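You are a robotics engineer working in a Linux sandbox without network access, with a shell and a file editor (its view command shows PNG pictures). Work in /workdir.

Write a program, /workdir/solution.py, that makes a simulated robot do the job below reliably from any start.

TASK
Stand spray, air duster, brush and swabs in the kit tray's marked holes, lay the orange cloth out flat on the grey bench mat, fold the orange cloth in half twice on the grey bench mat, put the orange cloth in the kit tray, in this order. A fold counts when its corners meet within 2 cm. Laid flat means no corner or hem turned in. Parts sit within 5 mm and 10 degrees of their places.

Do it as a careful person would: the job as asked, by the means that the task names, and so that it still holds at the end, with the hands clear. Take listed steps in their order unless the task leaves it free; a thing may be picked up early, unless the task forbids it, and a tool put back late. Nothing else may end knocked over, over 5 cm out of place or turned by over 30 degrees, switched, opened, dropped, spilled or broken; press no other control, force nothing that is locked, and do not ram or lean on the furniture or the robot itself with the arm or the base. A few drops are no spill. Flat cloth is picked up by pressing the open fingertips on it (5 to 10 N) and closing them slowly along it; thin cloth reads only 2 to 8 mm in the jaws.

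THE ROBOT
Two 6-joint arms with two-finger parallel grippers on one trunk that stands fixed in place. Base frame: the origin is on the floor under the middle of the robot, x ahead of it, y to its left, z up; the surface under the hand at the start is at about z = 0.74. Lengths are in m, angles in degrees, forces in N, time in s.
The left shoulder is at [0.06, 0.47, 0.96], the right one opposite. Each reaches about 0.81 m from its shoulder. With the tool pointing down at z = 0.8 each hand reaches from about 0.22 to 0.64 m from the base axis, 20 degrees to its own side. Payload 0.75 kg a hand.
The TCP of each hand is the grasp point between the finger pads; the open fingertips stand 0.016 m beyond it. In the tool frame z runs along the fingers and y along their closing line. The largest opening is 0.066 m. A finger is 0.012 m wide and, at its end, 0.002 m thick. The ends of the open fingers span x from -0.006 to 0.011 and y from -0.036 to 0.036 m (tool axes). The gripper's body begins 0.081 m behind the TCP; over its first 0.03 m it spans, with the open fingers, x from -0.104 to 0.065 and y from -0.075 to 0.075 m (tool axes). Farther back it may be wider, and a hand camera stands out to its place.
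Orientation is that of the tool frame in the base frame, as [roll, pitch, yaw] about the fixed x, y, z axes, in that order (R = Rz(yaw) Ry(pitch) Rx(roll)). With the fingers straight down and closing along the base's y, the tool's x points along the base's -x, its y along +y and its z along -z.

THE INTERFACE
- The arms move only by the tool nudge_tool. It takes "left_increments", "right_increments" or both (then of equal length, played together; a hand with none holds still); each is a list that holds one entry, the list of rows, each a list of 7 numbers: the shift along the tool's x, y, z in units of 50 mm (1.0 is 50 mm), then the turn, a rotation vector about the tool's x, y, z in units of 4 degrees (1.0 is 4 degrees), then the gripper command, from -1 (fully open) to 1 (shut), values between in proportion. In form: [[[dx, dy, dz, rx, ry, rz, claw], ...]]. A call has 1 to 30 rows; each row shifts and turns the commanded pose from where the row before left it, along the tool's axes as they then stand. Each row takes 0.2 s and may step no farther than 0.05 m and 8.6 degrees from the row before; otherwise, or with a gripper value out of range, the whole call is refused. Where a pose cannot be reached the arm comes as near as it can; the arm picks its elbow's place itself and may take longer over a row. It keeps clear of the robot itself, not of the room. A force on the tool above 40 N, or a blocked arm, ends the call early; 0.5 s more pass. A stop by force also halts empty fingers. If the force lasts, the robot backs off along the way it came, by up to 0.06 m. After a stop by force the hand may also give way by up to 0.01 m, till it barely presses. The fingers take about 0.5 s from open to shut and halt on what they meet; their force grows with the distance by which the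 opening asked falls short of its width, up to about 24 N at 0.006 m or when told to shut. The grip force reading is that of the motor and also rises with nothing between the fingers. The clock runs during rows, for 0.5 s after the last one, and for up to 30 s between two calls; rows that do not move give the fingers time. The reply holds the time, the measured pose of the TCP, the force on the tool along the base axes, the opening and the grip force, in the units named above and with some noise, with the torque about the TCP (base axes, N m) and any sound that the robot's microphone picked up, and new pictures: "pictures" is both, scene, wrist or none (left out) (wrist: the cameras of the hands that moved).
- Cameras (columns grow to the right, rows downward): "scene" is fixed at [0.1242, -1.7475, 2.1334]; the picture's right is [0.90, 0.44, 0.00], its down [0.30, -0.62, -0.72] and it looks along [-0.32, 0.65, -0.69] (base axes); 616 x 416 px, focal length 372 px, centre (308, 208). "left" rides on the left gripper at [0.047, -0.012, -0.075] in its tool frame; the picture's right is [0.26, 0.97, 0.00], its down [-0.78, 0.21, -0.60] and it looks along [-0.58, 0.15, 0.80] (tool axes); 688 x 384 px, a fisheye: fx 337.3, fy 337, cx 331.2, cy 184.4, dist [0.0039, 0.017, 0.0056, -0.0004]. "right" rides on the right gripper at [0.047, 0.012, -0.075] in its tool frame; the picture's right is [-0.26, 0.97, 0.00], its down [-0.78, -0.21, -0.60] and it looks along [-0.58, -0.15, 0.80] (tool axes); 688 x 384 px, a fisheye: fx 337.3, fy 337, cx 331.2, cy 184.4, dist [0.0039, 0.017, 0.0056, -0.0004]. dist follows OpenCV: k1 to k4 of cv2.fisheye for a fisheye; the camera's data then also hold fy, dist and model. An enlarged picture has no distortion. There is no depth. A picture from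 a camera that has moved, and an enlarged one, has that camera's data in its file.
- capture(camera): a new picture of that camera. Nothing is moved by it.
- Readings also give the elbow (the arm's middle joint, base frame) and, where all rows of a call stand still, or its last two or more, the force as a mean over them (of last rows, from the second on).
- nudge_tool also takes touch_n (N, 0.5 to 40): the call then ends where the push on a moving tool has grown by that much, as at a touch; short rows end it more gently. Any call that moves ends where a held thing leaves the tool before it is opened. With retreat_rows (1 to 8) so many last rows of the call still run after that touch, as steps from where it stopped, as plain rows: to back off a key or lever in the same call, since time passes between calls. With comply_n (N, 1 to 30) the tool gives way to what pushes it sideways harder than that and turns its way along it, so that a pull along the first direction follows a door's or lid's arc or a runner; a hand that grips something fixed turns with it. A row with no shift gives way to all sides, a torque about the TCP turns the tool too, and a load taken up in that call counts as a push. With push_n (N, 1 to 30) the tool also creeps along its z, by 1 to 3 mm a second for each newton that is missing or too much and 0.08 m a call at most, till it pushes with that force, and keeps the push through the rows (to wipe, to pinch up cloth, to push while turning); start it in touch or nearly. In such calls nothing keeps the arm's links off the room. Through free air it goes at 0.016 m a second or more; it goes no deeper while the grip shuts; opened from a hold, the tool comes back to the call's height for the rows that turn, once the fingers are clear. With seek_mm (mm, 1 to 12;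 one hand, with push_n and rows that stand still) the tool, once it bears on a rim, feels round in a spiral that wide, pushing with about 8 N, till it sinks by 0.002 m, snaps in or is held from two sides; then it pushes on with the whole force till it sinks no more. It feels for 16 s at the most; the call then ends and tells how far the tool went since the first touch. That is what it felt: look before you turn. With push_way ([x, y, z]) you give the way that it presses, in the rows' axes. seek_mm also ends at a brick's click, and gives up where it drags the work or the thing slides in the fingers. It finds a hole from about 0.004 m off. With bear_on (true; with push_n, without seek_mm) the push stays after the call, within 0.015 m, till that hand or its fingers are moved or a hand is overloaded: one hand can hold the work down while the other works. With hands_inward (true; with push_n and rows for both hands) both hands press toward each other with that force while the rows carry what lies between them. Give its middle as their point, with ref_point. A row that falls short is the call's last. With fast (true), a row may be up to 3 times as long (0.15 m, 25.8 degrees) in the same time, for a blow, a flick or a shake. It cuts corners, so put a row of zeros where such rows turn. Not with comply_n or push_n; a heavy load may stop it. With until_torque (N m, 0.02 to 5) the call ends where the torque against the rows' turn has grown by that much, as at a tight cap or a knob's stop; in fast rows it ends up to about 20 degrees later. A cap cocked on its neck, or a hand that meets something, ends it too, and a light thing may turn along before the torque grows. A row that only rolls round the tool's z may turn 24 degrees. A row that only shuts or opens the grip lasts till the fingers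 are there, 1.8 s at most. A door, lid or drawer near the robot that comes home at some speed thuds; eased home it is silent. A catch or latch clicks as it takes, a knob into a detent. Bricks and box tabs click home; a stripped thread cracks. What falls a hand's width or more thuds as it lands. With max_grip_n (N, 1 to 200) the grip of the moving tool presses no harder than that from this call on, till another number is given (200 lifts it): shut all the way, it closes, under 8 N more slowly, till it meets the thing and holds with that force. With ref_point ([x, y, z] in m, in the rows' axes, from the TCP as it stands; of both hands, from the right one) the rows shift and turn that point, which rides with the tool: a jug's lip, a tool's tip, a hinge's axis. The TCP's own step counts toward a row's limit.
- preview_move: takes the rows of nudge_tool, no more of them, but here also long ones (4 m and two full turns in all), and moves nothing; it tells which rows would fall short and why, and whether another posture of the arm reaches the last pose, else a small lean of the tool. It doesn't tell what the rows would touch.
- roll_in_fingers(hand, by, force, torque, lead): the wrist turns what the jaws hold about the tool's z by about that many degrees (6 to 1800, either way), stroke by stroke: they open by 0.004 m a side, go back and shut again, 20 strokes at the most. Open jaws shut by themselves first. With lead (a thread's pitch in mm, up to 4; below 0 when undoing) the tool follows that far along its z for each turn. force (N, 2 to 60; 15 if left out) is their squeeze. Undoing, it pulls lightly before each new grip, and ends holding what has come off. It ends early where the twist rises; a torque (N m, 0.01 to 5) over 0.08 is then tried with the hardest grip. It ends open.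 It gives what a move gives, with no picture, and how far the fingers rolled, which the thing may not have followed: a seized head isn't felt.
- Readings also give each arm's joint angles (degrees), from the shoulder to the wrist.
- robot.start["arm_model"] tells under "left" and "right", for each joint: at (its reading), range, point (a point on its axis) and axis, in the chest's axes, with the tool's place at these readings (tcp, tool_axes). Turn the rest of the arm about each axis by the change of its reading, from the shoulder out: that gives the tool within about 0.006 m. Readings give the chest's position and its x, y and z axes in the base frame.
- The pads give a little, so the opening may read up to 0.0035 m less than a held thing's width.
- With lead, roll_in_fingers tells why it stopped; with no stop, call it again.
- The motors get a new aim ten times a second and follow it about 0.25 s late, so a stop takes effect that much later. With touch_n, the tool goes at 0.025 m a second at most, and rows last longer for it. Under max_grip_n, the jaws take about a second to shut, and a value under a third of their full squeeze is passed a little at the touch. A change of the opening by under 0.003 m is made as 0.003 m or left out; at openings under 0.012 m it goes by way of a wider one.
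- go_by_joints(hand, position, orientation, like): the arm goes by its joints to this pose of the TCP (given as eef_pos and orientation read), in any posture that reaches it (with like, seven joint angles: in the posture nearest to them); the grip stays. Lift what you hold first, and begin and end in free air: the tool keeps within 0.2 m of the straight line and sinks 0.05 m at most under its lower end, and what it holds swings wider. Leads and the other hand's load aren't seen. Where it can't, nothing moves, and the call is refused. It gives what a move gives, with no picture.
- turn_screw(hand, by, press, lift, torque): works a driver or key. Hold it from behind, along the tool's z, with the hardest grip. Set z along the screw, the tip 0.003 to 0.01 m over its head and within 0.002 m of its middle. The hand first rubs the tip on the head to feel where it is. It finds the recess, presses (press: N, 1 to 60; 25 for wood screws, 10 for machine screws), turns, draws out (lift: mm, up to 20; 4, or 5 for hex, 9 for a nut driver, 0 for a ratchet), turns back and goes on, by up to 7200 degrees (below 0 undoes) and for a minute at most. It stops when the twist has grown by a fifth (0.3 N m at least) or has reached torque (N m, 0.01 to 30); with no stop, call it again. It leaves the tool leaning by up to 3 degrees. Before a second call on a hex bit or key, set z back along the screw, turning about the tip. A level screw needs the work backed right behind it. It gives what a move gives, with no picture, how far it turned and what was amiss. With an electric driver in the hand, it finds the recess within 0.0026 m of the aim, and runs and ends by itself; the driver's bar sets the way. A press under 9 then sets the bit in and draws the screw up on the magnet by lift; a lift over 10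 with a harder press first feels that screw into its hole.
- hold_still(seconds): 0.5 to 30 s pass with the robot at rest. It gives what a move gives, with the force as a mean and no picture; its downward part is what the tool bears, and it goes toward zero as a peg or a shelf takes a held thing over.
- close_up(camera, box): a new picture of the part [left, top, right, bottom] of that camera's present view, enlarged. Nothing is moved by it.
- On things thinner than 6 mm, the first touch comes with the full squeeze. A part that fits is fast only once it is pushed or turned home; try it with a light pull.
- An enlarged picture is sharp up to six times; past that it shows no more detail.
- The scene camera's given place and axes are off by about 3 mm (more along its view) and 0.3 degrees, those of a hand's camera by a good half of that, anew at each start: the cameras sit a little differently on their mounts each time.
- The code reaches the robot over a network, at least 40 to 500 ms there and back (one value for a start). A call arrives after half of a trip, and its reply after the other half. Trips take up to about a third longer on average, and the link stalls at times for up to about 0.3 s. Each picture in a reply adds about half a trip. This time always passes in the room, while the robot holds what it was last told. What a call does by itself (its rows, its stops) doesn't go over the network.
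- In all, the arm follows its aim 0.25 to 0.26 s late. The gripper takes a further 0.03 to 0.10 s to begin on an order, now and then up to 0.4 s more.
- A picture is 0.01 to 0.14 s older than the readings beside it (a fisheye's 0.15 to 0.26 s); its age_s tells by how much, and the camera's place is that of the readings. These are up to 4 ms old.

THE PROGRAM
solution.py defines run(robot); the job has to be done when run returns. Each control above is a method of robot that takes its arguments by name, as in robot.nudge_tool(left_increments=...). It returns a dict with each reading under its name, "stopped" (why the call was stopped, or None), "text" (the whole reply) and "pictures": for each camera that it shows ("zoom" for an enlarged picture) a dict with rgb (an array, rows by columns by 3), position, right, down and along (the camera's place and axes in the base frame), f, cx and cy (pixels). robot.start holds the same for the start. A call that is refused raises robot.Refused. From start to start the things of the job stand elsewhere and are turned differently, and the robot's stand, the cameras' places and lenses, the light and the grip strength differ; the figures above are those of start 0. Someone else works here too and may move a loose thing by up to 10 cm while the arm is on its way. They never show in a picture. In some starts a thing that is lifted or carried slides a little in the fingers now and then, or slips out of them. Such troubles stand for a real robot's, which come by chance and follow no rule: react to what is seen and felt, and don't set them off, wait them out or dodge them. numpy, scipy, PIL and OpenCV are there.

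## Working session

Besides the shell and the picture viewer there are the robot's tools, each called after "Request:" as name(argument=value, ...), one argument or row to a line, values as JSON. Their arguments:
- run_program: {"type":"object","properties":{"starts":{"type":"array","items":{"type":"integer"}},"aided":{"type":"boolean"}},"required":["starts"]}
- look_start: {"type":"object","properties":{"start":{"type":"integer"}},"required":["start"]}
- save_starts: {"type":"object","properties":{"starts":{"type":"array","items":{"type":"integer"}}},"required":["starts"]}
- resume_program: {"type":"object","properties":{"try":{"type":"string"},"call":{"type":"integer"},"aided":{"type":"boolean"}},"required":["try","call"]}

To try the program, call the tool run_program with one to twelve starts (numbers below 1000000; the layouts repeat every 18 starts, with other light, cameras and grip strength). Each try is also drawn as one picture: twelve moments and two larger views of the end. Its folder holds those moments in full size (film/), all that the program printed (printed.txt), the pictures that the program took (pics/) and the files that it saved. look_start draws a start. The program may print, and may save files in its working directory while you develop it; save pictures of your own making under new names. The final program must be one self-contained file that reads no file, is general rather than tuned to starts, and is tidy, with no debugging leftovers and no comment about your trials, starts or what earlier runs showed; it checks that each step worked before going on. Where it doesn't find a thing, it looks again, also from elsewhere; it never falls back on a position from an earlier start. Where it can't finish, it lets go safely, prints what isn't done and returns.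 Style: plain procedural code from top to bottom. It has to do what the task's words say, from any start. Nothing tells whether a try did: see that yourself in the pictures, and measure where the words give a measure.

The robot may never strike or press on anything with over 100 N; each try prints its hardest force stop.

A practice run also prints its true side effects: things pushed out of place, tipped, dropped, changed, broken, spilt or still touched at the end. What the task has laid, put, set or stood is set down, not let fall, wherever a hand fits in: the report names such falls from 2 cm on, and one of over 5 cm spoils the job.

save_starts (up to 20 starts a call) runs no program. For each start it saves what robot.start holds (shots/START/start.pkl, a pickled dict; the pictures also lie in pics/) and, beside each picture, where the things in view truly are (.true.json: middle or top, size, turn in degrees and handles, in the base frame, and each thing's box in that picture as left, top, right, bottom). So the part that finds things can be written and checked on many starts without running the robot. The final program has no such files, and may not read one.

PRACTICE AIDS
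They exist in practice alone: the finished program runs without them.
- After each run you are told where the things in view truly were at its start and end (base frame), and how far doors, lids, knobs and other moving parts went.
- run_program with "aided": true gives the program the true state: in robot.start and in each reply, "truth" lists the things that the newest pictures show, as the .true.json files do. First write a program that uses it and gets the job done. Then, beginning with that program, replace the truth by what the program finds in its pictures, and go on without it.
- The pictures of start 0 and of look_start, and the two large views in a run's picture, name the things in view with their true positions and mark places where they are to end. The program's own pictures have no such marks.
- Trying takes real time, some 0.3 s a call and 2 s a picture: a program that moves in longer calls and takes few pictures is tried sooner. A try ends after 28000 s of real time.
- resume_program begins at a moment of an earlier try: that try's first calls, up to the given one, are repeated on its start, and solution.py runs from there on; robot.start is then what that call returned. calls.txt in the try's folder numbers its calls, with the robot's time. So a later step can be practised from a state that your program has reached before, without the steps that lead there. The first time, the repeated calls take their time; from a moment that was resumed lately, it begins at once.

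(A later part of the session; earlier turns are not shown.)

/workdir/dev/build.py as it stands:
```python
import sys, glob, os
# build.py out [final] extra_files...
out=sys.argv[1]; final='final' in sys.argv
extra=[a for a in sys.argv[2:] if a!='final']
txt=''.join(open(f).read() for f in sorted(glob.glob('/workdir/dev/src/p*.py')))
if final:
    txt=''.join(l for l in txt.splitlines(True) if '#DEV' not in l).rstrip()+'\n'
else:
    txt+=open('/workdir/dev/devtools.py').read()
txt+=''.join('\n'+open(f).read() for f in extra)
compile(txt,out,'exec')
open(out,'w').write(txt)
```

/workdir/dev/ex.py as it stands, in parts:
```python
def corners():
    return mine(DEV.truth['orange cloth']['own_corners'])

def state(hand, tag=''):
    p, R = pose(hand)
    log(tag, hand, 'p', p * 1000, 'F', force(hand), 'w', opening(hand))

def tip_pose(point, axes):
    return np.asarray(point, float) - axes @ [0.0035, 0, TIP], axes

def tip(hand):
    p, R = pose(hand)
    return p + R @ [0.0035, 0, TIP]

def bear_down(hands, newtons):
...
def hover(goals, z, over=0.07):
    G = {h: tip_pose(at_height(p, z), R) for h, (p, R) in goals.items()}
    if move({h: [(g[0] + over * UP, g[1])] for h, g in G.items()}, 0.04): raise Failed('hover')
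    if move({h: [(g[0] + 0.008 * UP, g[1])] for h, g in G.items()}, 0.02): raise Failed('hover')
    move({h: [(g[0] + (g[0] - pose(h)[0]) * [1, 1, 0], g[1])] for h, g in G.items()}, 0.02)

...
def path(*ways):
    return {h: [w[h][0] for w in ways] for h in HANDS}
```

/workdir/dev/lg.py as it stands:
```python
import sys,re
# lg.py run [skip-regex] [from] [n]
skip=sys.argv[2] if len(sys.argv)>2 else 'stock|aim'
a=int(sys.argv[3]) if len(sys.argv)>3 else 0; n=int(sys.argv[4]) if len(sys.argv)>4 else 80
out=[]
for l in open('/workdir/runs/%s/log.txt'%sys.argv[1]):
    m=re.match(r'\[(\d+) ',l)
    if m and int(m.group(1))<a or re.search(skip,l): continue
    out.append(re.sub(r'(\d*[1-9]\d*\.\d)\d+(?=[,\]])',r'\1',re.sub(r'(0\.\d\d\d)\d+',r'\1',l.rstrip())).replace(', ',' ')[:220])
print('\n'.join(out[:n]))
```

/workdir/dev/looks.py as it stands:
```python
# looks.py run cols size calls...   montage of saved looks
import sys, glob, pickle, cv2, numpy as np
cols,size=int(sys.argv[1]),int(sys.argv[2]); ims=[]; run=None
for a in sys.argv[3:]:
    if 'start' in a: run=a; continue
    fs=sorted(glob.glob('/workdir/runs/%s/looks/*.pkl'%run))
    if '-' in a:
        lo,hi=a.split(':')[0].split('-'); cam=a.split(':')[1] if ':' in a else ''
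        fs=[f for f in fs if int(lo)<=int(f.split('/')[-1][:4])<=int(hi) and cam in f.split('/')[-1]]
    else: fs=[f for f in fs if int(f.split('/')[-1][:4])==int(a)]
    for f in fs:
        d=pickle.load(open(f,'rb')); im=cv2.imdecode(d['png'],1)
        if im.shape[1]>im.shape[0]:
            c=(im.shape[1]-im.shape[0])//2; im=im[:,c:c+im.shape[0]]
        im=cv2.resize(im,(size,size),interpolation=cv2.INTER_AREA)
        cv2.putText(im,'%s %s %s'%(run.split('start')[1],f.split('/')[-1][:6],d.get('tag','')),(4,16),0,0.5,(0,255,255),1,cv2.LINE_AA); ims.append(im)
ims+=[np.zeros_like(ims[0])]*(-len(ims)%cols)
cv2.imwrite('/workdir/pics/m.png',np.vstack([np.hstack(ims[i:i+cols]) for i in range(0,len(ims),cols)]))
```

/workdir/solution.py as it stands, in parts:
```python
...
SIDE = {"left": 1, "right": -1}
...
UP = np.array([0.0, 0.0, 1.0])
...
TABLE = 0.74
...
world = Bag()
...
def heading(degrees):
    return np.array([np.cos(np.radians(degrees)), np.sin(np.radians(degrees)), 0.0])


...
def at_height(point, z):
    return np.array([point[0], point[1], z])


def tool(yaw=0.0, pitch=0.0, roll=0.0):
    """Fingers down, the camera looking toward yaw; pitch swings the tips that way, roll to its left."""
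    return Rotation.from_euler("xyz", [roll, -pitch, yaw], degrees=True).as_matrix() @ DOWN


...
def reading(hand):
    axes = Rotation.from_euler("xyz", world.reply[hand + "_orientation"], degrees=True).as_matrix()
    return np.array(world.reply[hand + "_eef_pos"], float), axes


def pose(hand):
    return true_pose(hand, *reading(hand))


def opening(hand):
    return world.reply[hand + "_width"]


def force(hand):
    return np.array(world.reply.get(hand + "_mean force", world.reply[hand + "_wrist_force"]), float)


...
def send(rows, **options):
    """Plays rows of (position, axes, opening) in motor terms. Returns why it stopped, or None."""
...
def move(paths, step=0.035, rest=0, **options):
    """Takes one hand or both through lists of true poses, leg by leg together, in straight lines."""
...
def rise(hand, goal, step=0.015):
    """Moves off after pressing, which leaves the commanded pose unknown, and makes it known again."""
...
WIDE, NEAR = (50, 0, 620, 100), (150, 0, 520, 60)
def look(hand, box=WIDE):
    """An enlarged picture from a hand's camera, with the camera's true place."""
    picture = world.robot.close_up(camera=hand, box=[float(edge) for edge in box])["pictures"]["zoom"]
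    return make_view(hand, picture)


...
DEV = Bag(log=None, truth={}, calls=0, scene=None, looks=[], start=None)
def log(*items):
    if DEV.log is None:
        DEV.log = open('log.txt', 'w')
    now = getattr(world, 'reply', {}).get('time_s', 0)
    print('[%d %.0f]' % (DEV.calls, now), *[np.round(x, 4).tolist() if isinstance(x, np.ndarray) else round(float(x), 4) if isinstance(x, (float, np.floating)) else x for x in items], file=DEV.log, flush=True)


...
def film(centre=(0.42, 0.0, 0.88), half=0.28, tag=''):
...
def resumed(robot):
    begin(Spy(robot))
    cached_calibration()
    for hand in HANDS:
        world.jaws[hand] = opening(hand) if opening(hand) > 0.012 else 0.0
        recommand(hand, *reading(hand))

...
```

View /workdir/pics/m.png

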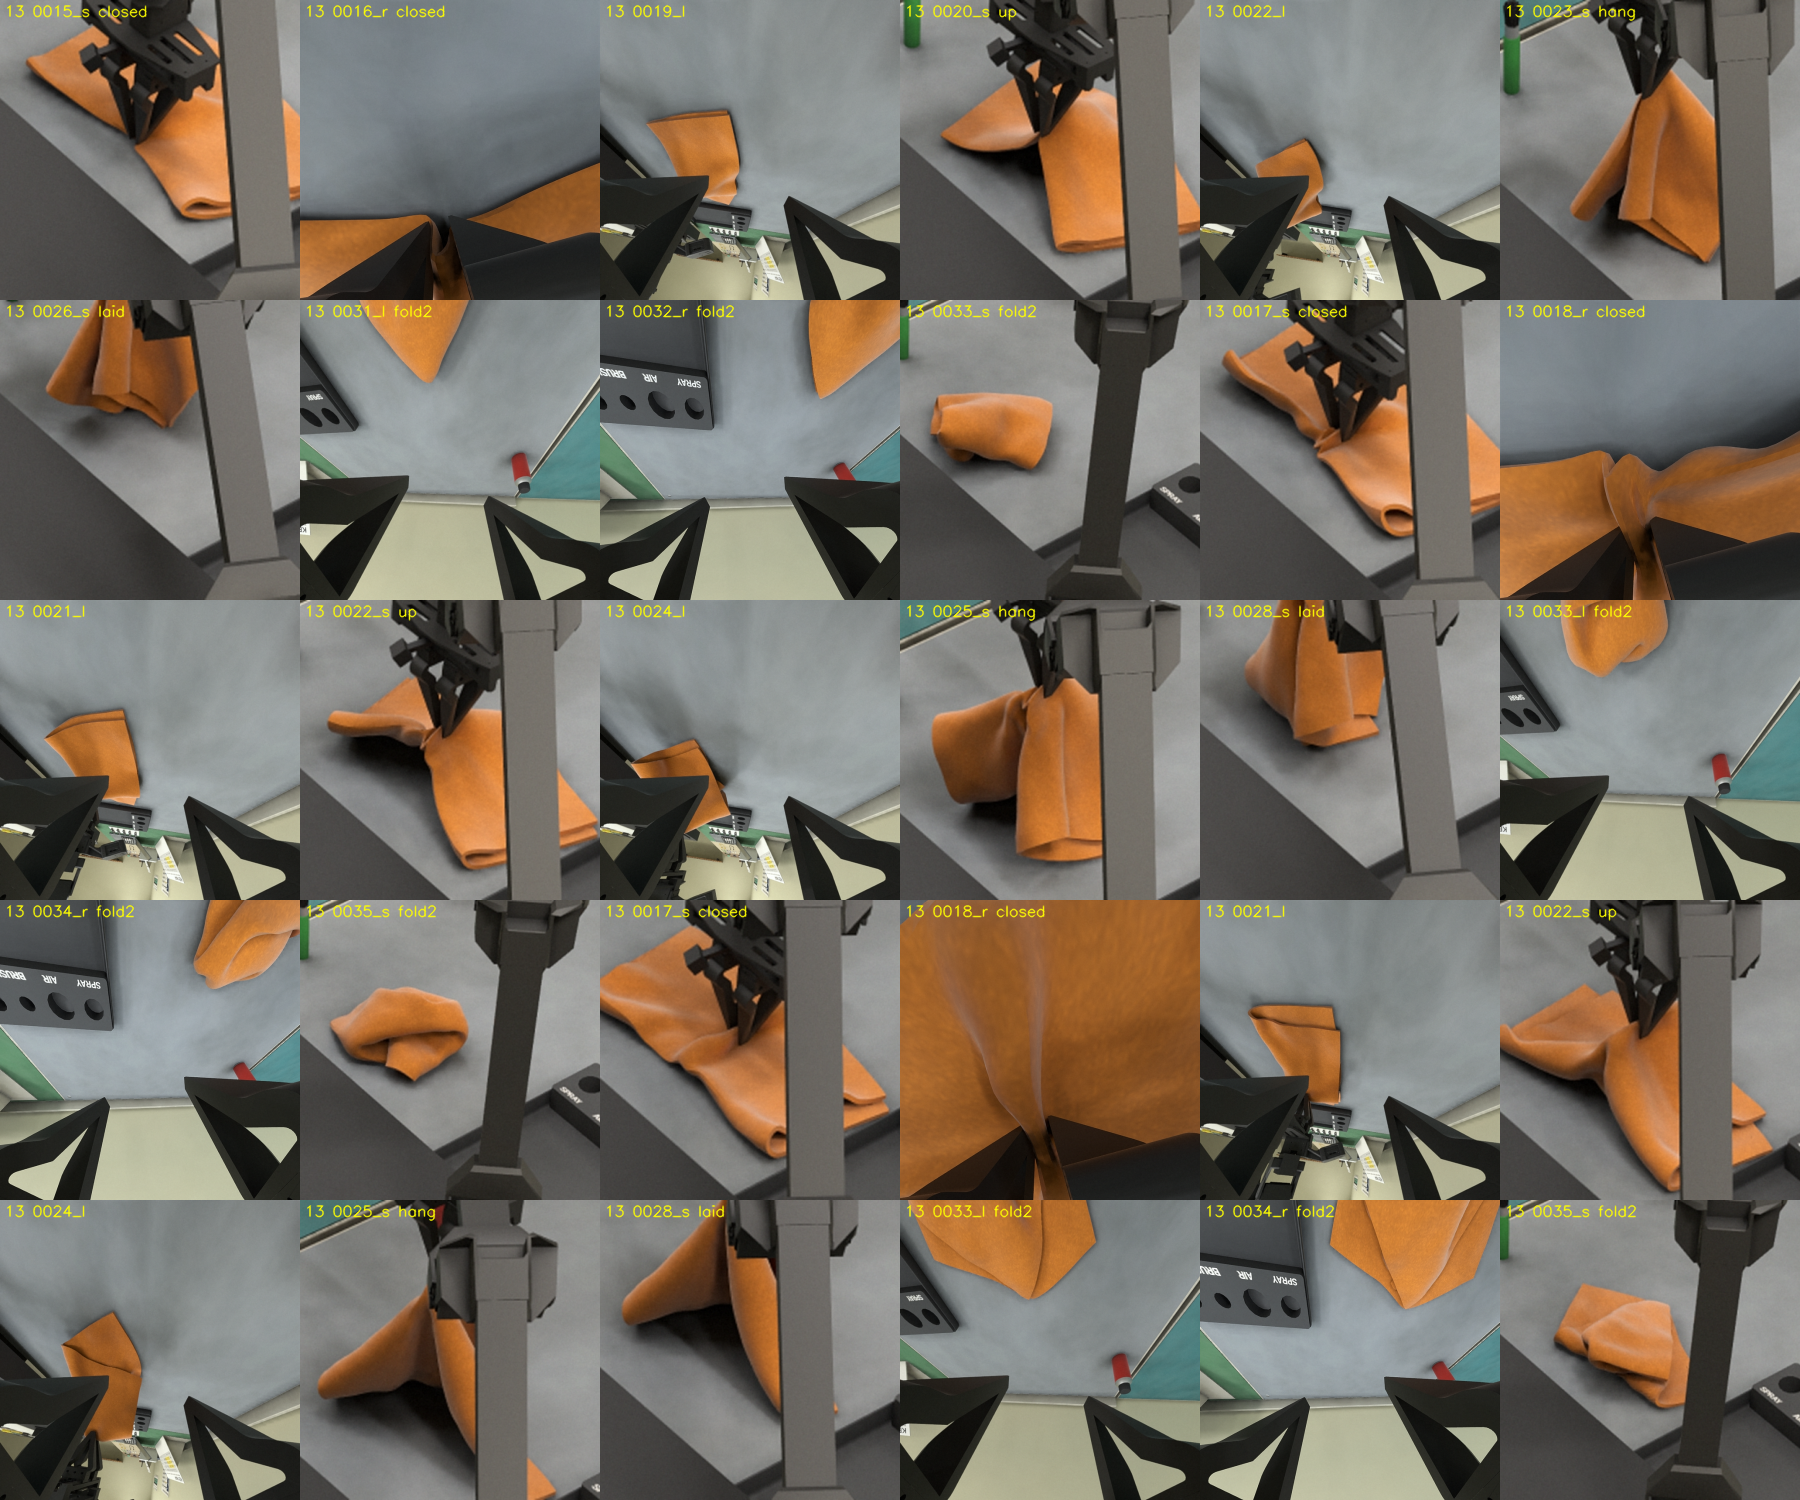

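```bash
cd /workdir && python3 dev/lg.py 020_start13 xxx 0 40 | cut -c1-200; python3 dev/lg.py 021_start13 xxx 0 40 | cut -c1-200
```

```text
[11 122] STOP stopped in row 8 (right hand): the held thing left the tool; the commanded pose is now the measured one
[17 130] closed cloth [[0.451 0.152 0.743] [0.44 -0.162 0.743] [0.446 -0.162 0.748] [0.457 0.151 0.749]] 0.45 0.782
[19 132] pinch right 0.066 [-2.1 -1.2 4.5 -0.5 -1.4 7.6] [3.6 0.5 5.0 7.8 0.009] lifted 0.006
[19 132] holding [0.006]
[22 133] up cloth [[0.436 0.147 0.744] [0.435 -0.16 0.743] [0.443 -0.15 0.749] [0.438 0.136 0.749]] 0.41 0.822
[25 136] hang cloth [[0.37 0.088 0.744] [0.399 -0.083 0.743] [0.408 -0.073 0.747] [0.375 0.074 0.749]] 0.2 0.913
[25 136] holding [0.006]
[26 136] TEXT right hand out of reach approached as far as the arm can: row 3 (row 3: the arm is stretched; short by 0.021 m and 0.0 degrees)
[28 139] laid cloth [[0.373 0.073 0.744] [0.394 -0.017 0.743] [0.408 0.005 0.743] [0.369 0.057 0.746]] 0.17 0.921
[30 141] TEXT right hand out of reach approached as far as the arm can: row 1 (row 1: the arm is stretched; short by 0.007 m and 0.0 degrees)
[35 146] fold2 cloth [[0.373 0.073 0.743] [0.395 -0.017 0.743] [0.413 0.009 0.747] [0.37 0.058 0.746]] 0.19 0.823
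[15 125] STOP stopped in row 5 (right hand): the held thing left the tool; the commanded pose is now the measured one
[17 131] closed cloth [[0.451 0.152 0.744] [0.44 -0.162 0.743] [0.445 -0.151 0.75] [0.457 0.147 0.749]] 0.45 0.766
[19 133] pinch right 0.066 [-1.5 -2.3 3.2 1.6 0.5 18.6] [-0.6 -0.8 4.5 3.5 0.008] lifted 0.008
[19 133] holding [0.008]
[22 135] up cloth [[0.451 0.152 0.745] [0.44 -0.162 0.743] [0.466 -0.121 0.748] [0.464 0.122 0.749]] 0.43 0.822
[25 137] hang cloth [[0.419 0.142 0.744] [0.432 -0.155 0.743] [0.465 -0.018 0.773] [0.471 0.015 0.76]] 0.28 0.922
[25 137] holding [0.008]
[26 137] TEXT right hand out of reach approached as far as the arm can: row 1 (row 1: the arm is stretched; short by 0.01 m and 0.0 degrees)
[28 140] laid cloth [[0.413 0.139 0.744] [0.404 -0.143 0.743] [0.439 -0.033 0.768] [0.47 0.022 0.757]] 0.27 0.92
[30 147] TEXT right hand out of reach approached as far as the arm can: row 2 (row 2: the arm is stretched; short by 0.013 m and 0.0 degrees)
[35 152] fold2 cloth [[0.413 0.139 0.744] [0.404 -0.143 0.743] [0.435 -0.028 0.749] [0.467 0.021 0.755]] 0.34 0.802
```

```bash
cd /workdir
cat > dev/e11.py <<'EOF'
def pushed_shut(hands, push, step=0.005):
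    for k in range(4):
        w = max(opening(h) for h in hands)
        widths = [w, w, *np.arange(w - step, 0.011, -step), 0.0]
        down = [float(x) for x in pose(hands[0])[1].T @ -UP]
        stopped = send({h: [(*world.command[h], x) for x in widths] for h in hands}, push_n=push, push_way=down)
        if not stopped: break
    for h in hands:
        state(h, 'shut')
        world.command[h] = reading(h)[0] - 0.002 * push * UP, world.command[h][1]

def steps():
    k = int(os.path.basename(os.getcwd())[:3]) - 22
    world.robot.capture(camera='scene')
    c = corners(); log('corners', c)
    ends = {'left': c[:, 1].max(), 'right': c[:, 1].min()}
    push = (10, 22)[k]
    for hand, inset in (('left', 0.002), ('right', 0.010)):
        p = np.array([0.40, ends[hand] - SIDE[hand] * inset, TABLE]); R = tool(-90 * SIDE[hand], 5)
        world.jaws[hand] = 0.06
        hover({hand: (p, R)}, TABLE + 0.014)
        bear_down([hand], push)
        log(hand, 'tip', (tip(hand) - p) * 1000, force(hand))
        pushed_shut([hand], push)
        DEV.tag = 'closed'; look(hand, NEAR)
        rise(hand, tip_pose(p + [0, -SIDE[hand] * 0.02, 0.07], R))
        state(hand, 'up')
        film(p + 0.04 * UP, 0.1, 'up')

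def run(robot):
    resumed(robot)
    try:
        steps()
    except Failed as e:
        print('FAILED', e)
EOF
python3 dev/build.py solution.py dev/ex.py dev/e11.py
```

```text
(no output)
```

Request:
resume_program(
  try="018_start13",
  call=67,
  aided=true,
)

```text
start 13: the program ran to its end; ended at 150 s after 27 calls; force stops 0; side effects: kit cloth is still touched; picture: runs/022_start13/film.png
truly, at the start (base frame, m): screen spray bottle middle [0.257, 0.283, 0.795], turned 1.0 degrees; air duster can middle [0.619, 0.26, 0.802], turned 100.0 degrees; keyboard brush middle [0.357, 0.263, 0.788], turned -66.0 degrees; swab tube middle [0.227, 0.191, 0.783], turned 38.0 degrees; orange cloth middle [0.428, -0.023, 0.76], its own corners [[0.327, 0.003, 0.77], [0.427, -0.042, 0.743], [0.493, -0.153, 0.778], [0.482, 0.118, 0.743]], 35% lying open; grey bench mat top [0.484, -0.048, 0.74], turned -90.0 degrees; kit tray top [0.315, -0.29, 0.744], turned -90.0 degrees; kit tray middle [0.355, -0.29, 0.757], turned -90.0 degrees; key cap middle [0.395, -0.527, 0.757], turned -90.0 degrees; key cap middle [0.355, -0.527, 0.757], turned -90.0 degrees; key cap middle [0.435, -0.527, 0.757], turned -90.0 degrees; key cap middle [0.315, -0.527, 0.757], turned -90.0 degrees; key cap middle [0.275, -0.527, 0.757], turned 0.0 degrees
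truly, at the end (base frame, m): screen spray bottle middle [0.257, 0.283, 0.795], turned 1.0 degrees; air duster can middle [0.619, 0.26, 0.802], turned 100.0 degrees; keyboard brush middle [0.357, 0.263, 0.788], turned -66.0 degrees; swab tube middle [0.227, 0.191, 0.783], turned 38.0 degrees; orange cloth middle [0.381, -0.002, 0.76], its own corners [[0.401, 0.144, 0.775], [0.437, -0.156, 0.743], [0.413, -0.147, 0.789], [0.412, 0.141, 0.783]], 42% lying open; kit tray top [0.315, -0.29, 0.744], turned -90.0 degrees; kit tray middle [0.355, -0.29, 0.757], turned -90.0 degrees; white drying board middle [0.355, -0.565, 0.749], turned -90.0 degrees
```

Request:
resume_program(
  try="018_start13",
  call=67,
  aided=true,
)

```text
start 13: the program ran to its end; ended at 146 s after 31 calls; force stops 0; side effects: kit cloth is still touched; picture: runs/023_start13/film.png
truly, at the start (base frame, m): screen spray bottle middle [0.257, 0.283, 0.795], turned 1.0 degrees; air duster can middle [0.619, 0.26, 0.802], turned 100.0 degrees; keyboard brush middle [0.357, 0.263, 0.788], turned -66.0 degrees; swab tube middle [0.227, 0.191, 0.783], turned 38.0 degrees; orange cloth middle [0.428, -0.023, 0.76], its own corners [[0.327, 0.003, 0.77], [0.427, -0.042, 0.743], [0.493, -0.153, 0.778], [0.482, 0.118, 0.743]], 35% lying open; grey bench mat top [0.484, -0.048, 0.74], turned -90.0 degrees; kit tray top [0.315, -0.29, 0.744], turned -90.0 degrees; kit tray middle [0.355, -0.29, 0.757], turned -90.0 degrees; key cap middle [0.395, -0.527, 0.757], turned -90.0 degrees; key cap middle [0.355, -0.527, 0.757], turned -90.0 degrees; key cap middle [0.435, -0.527, 0.757], turned -90.0 degrees; key cap middle [0.315, -0.527, 0.757], turned -90.0 degrees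; key cap middle [0.275, -0.527, 0.757], turned 0.0 degrees
truly, at the end (base frame, m): screen spray bottle middle [0.257, 0.283, 0.795], turned 1.0 degrees; air duster can middle [0.619, 0.26, 0.802], turned 100.0 degrees; keyboard brush middle [0.357, 0.263, 0.788], turned -66.0 degrees; swab tube middle [0.227, 0.191, 0.783], turned 38.0 degrees; orange cloth middle [0.38, -0.002, 0.759], its own corners [[0.44, 0.155, 0.745], [0.436, -0.159, 0.743], [0.387, -0.14, 0.777], [0.38, 0.13, 0.78]], 44% lying open; kit tray top [0.315, -0.29, 0.744], turned -90.0 degrees; kit tray middle [0.355, -0.29, 0.757], turned -90.0 degrees; white drying board middle [0.355, -0.565, 0.749], turned -90.0 degrees
```

```bash
cd /workdir && for r in 022 023; do python3 dev/lg.py ${r}_start13 xxx 0 40 | cut -c1-200; done; python3 dev/looks.py 4 400 022_start13 0-200 023_start13 0-200
```

```text
[3 112] corners [[0.451 0.151 0.744] [0.439 -0.162 0.743] [0.453 -0.167 0.747] [0.458 0.150 0.749]]
[9 119] left tip [-0.913 1.7 3.5] [-1.5 1.7 11.3]
[10 128] shut left p [409.9 150.3 759.5] F [4.3 -0.27 10.2] w 0.004
[13 130] up left p [394.7 131.8 820.1] F [-1.6 1.7 0.6] w 0.004
[14 130] up cloth [[0.405 0.141 0.775] [0.443 -0.16 0.743] [0.46 -0.16 0.747] [0.416 0.14 0.785]] 0.43 0.823
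[21 139] right tip [-1.6 -2.1 2.3] [-3.2 -4.4 10.2]
[22 147] shut right p [405.6 -157.8 758.0] F [1.2 -1.8 10.6] w 0.004
[25 150] up right p [396.1 -137.7 821.4] F [-1.2 -0.8 0.8] w 0.002
[26 150] up cloth [[0.408 0.14 0.775] [0.442 -0.16 0.743] [0.418 -0.151 0.789] [0.419 0.137 0.782]] 0.42 0.823
[3 112] corners [[0.451 0.151 0.744] [0.439 -0.162 0.743] [0.453 -0.167 0.747] [0.458 0.150 0.749]]
[11 121] left tip [-0.044 2.0 2.6] [-1.8 1.8 20.1]
[12 125] shut left p [417.9 153.1 757.7] F [3.7 0.81 21.6] w 0.000
[15 128] up left p [394.7 131.8 820.2] F [-2.4 1.7 1.1] w 0.000
[16 128] up cloth [[0.447 0.151 0.745] [0.44 -0.162 0.743] [0.459 -0.16 0.747] [0.384 0.123 0.779]] 0.47 0.817
[24 137] right tip [-0.870 -0.847 1.7] [-3.4 -4.0 18.6]
[25 137] STOP stopped in row 9 (right hand): the held thing left the tool; the commanded pose is now the measured one
[26 143] shut right p [410.0 -153.6 757.8] F [-5.4 -6.5 18.9] w 0.007
[29 146] up right p [395.2 -138.7 820.4] F [-1.6 -1.2 1.1] w 0.004
[30 146] up cloth [[0.447 0.151 0.745] [0.44 -0.163 0.743] [0.391 -0.144 0.777] [0.386 0.126 0.78]] 0.44 0.826
```

View /workdir/pics/m.png

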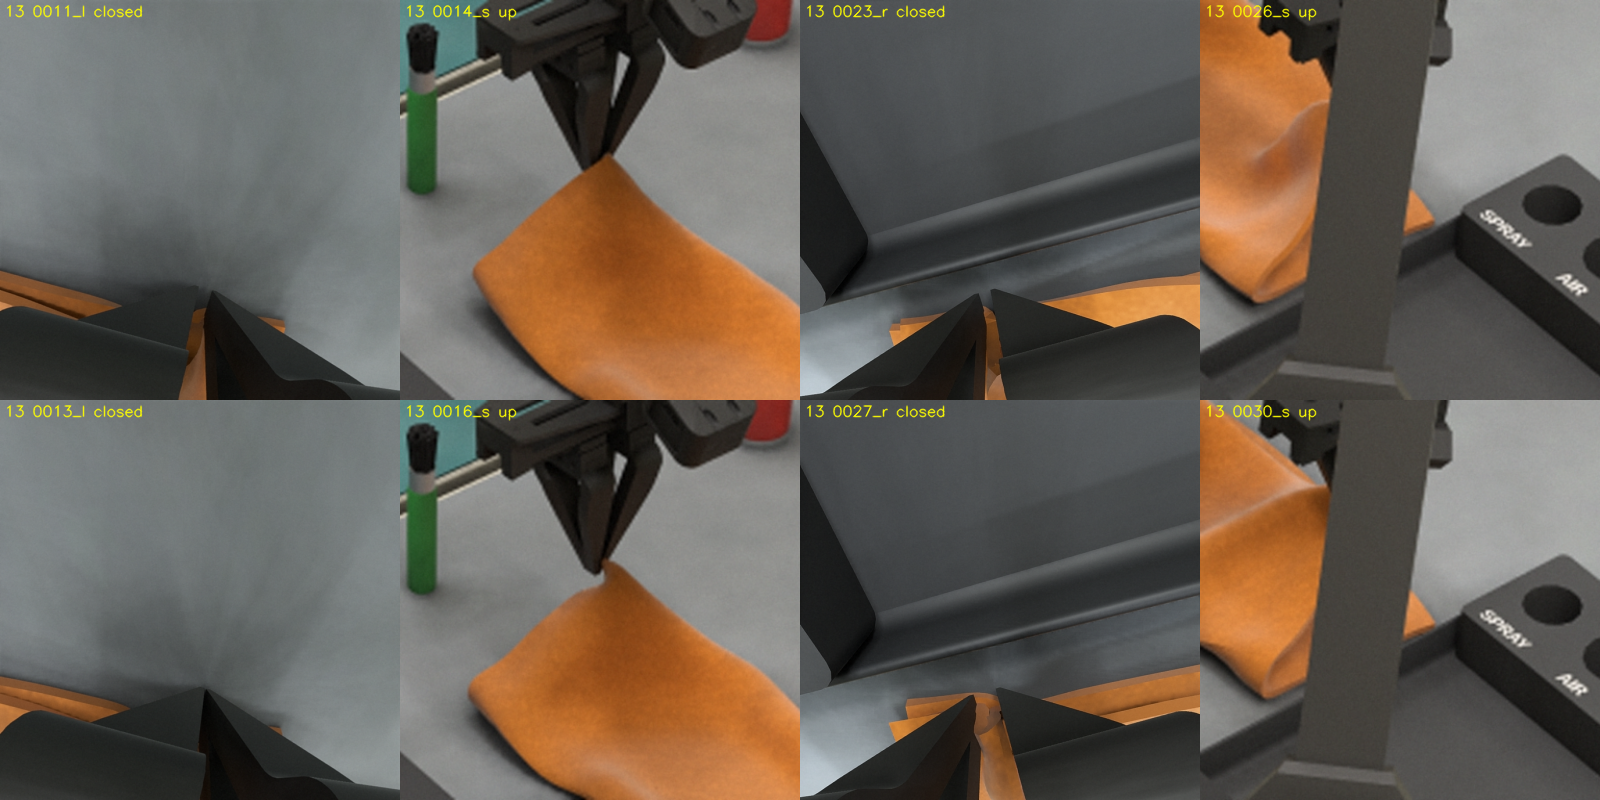

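```bash
cd /workdir
cat >> dev/ex.py <<'EOF'

def sweep(hand, edge, outward, yaw, pitch, depth, gap=0.006, push=8, tilt=4, step=0.005, share=0.5):
    """Across-hem grip: the inner fingertip pins the cloth, the outer one sweeps the edge to it."""
    W = depth + gap
    left = heading(yaw + 90) @ outward
    R = tool(yaw, pitch, -tilt * np.sign(left))
    p = at_height(edge + outward * (gap - W / 2), TABLE)
    world.jaws[hand] = W
    hover({hand: (p, R)}, TABLE + 0.016)
    bear_down([hand], push)
    log(hand, 'tip', (tip(hand) - p) * 1000, force(hand))
    DEV.tag = 'down'; look(hand, NEAR)
    for k in range(4):
        w = opening(hand); position, axes = world.command[hand]
        widths = [*np.arange(w - step, 0.011, -step), 0.0]
        if not send({hand: [(position - outward * share * (w - max(x, 0.008)), axes, x) for x in widths]}): break
        bear_down([hand], push)
    log(hand, 'shut', (tip(hand) - p) * 1000, force(hand), opening(hand))
    DEV.tag = 'closed'; look(hand, NEAR); DEV.tag = ''
    return R
EOF
cat > dev/e12.py <<'EOF'
def steps():
    k = int(os.path.basename(os.getcwd())[:3]) - 24
    world.robot.capture(camera='scene')
    c = corners(); log('corners', c)
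    for hand, depth in (('left', (0.032, 0.045)[k]), ('right', (0.058, 0.045)[k])):
        edge = np.array([0.456, 0.10 * SIDE[hand], TABLE])
        R = sweep(hand, edge, heading(0), -90 * SIDE[hand], 10, depth, share=(0.5, 0.0)[k])
        p = tip(hand)
        move({hand: [tip_pose(p + [-0.02, 0, 0.07], R)]}, 0.015)
        state(hand, 'up')
        film(p + 0.04 * UP, 0.1, 'up')

def run(robot):
    resumed(robot)
    try:
        steps()
    except Failed as e:
        print('FAILED', e)
EOF
python3 - <<'EOF'
import numpy as np
from scipy.spatial.transform import Rotation
DOWN=np.diag([-1.,1,-1])
R=Rotation.from_euler('xyz',[10,0,0],degrees=True).as_matrix()@DOWN
print('roll +10: tool z',R[:,2],'left finger (+y) dz',R[2,1])
EOF
python3 dev/build.py solution.py dev/ex.py dev/e12.py
```

```text
roll +10: tool z [ 0.          0.17364818 -0.98480775] left finger (+y) dz 0.17364817766693033
```

Request:
resume_program(
  try="018_start13",
  call=67,
  aided=true,
)

```text
start 13: the program ran to its end; ended at 137 s after 28 calls; force stops 0; side effects: kit cloth is still touched; picture: runs/024_start13/film.png
truly, at the start (base frame, m): screen spray bottle middle [0.257, 0.283, 0.795], turned 1.0 degrees; air duster can middle [0.619, 0.26, 0.802], turned 100.0 degrees; keyboard brush middle [0.357, 0.263, 0.788], turned -66.0 degrees; swab tube middle [0.227, 0.191, 0.783], turned 38.0 degrees; orange cloth middle [0.428, -0.023, 0.76], its own corners [[0.327, 0.003, 0.77], [0.427, -0.042, 0.743], [0.493, -0.153, 0.778], [0.482, 0.118, 0.743]], 35% lying open; grey bench mat top [0.484, -0.048, 0.74], turned -90.0 degrees; kit tray top [0.315, -0.29, 0.744], turned -90.0 degrees; kit tray middle [0.355, -0.29, 0.757], turned -90.0 degrees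; key cap middle [0.395, -0.527, 0.757], turned -90.0 degrees; key cap middle [0.355, -0.527, 0.757], turned -90.0 degrees; key cap middle [0.435, -0.527, 0.757], turned -90.0 degrees; key cap middle [0.315, -0.527, 0.757], turned -90.0 degrees; key cap middle [0.275, -0.527, 0.757], turned 0.0 degrees
truly, at the end (base frame, m): screen spray bottle middle [0.257, 0.283, 0.795], turned 1.0 degrees; keyboard brush middle [0.357, 0.263, 0.788], turned -66.0 degrees; swab tube middle [0.227, 0.191, 0.783], turned 38.0 degrees; orange cloth middle [0.368, 0.0, 0.767], its own corners [[0.445, 0.14, 0.745], [0.4, -0.15, 0.793], [0.403, -0.141, 0.794], [0.433, 0.148, 0.788]], 37% lying open; grey bench mat top [0.484, -0.048, 0.74], turned -90.0 degrees; kit tray top [0.315, -0.29, 0.744], turned -90.0 degrees; kit tray middle [0.355, -0.29, 0.757], turned -90.0 degrees
```

Request:
resume_program(
  try="018_start13",
  call=67,
  aided=true,
)

```text
start 13: the program ran to its end; ended at 140 s after 28 calls; force stops 0; side effects: kit cloth is still touched; picture: runs/025_start13/film.png
truly, at the start (base frame, m): screen spray bottle middle [0.257, 0.283, 0.795], turned 1.0 degrees; air duster can middle [0.619, 0.26, 0.802], turned 100.0 degrees; keyboard brush middle [0.357, 0.263, 0.788], turned -66.0 degrees; swab tube middle [0.227, 0.191, 0.783], turned 38.0 degrees; orange cloth middle [0.428, -0.023, 0.76], its own corners [[0.327, 0.003, 0.77], [0.427, -0.042, 0.743], [0.493, -0.153, 0.778], [0.482, 0.118, 0.743]], 35% lying open; grey bench mat top [0.484, -0.048, 0.74], turned -90.0 degrees; kit tray top [0.315, -0.29, 0.744], turned -90.0 degrees; kit tray middle [0.355, -0.29, 0.757], turned -90.0 degrees; key cap middle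 [0.395, -0.527, 0.757], turned -90.0 degrees; key cap middle [0.355, -0.527, 0.757], turned -90.0 degrees; key cap middle [0.435, -0.527, 0.757], turned -90.0 degrees; key cap middle [0.315, -0.527, 0.757], turned -90.0 degrees; key cap middle [0.275, -0.527, 0.757], turned 0.0 degrees
truly, at the end (base frame, m): screen spray bottle middle [0.257, 0.283, 0.795], turned 1.0 degrees; air duster can middle [0.619, 0.26, 0.802], turned 100.0 degrees; keyboard brush middle [0.357, 0.263, 0.788], turned -66.0 degrees; swab tube middle [0.227, 0.191, 0.783], turned 38.0 degrees; orange cloth middle [0.374, 0.003, 0.772], its own corners [[0.413, 0.155, 0.796], [0.427, -0.123, 0.802], [0.432, -0.119, 0.811], [0.417, 0.15, 0.8]], 35% lying open; grey bench mat top [0.484, -0.048, 0.74], turned -90.0 degrees; kit tray top [0.315, -0.29, 0.744], turned -90.0 degrees; kit tray middle [0.355, -0.29, 0.757], turned -90.0 degrees
```

```bash
cd /workdir && for r in 024 025; do python3 dev/lg.py ${r}_start13 xxx 0 40 | cut -c1-200; done; python3 dev/looks.py 6 300 024_start13 0-200 025_start13 0-200
```

```text
[3 112] corners [[0.451 0.151 0.744] [0.439 -0.162 0.743] [0.453 -0.167 0.747] [0.458 0.150 0.749]]
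[9 119] left tip [-0.808 1.4 5.5] [-0.7 1.1 9.8]
[11 122] left shut [-2.4 5.5 6.4] [8.3 -4.4 7.2] 0.006
[13 123] up left p [418.0 109.5 812.2] F [1.8 -2.0 -1.9] w 0.003
[14 123] up cloth [[0.446 0.154 0.746] [0.446 -0.155 0.743] [0.466 -0.142 0.748] [0.44 0.146 0.785]] 0.46 0.806
[22 132] right tip [-1.1 -0.929 3.8] [-1.9 -2.8 8.2]
[24 135] right shut [-15.4 -4.2 3.8] [8.8 2.6 7.2] 0.008
[26 137] up right p [392.3 -106.9 812.9] F [0.9 2.1 -1.9] w 0.007
[27 137] up cloth [[0.452 0.136 0.745] [0.405 -0.154 0.793] [0.408 -0.145 0.794] [0.44 0.144 0.788]] 0.37 0.825
[3 112] corners [[0.451 0.151 0.744] [0.439 -0.162 0.743] [0.453 -0.167 0.747] [0.458 0.150 0.749]]
[9 119] left tip [-0.477 2.0 5.8] [-0.7 1.1 6.8]
[11 124] left shut [-4.7 -0.322 4.7] [-0.46 0.86 6.9] 0.008
[13 126] up left p [410.5 102.1 813.4] F [3.0 -2.8 -1.8] w 0.008
[14 126] up cloth [[0.421 0.15 0.795] [0.446 -0.15 0.743] [0.461 -0.15 0.749] [0.425 0.146 0.798]] 0.41 0.816
[21 134] right tip [-2.1 -0.951 1.6] [0.4 -1.0 8.2]
[23 134] STOP stopped in row 8 (right hand): the held thing left the tool; the commanded pose is now the measured one
[24 138] right shut [-7.9 4.3 4.4] [0.03 0.04 4.1] 0.006
[26 140] up right p [408.9 -93.6 822.7] F [4.0 2.5 -1.3] w 0.005
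[27 140] up cloth [[0.42 0.151 0.796] [0.432 -0.127 0.802] [0.437 -0.123 0.811] [0.424 0.146 0.8]] 0.35 0.837
```

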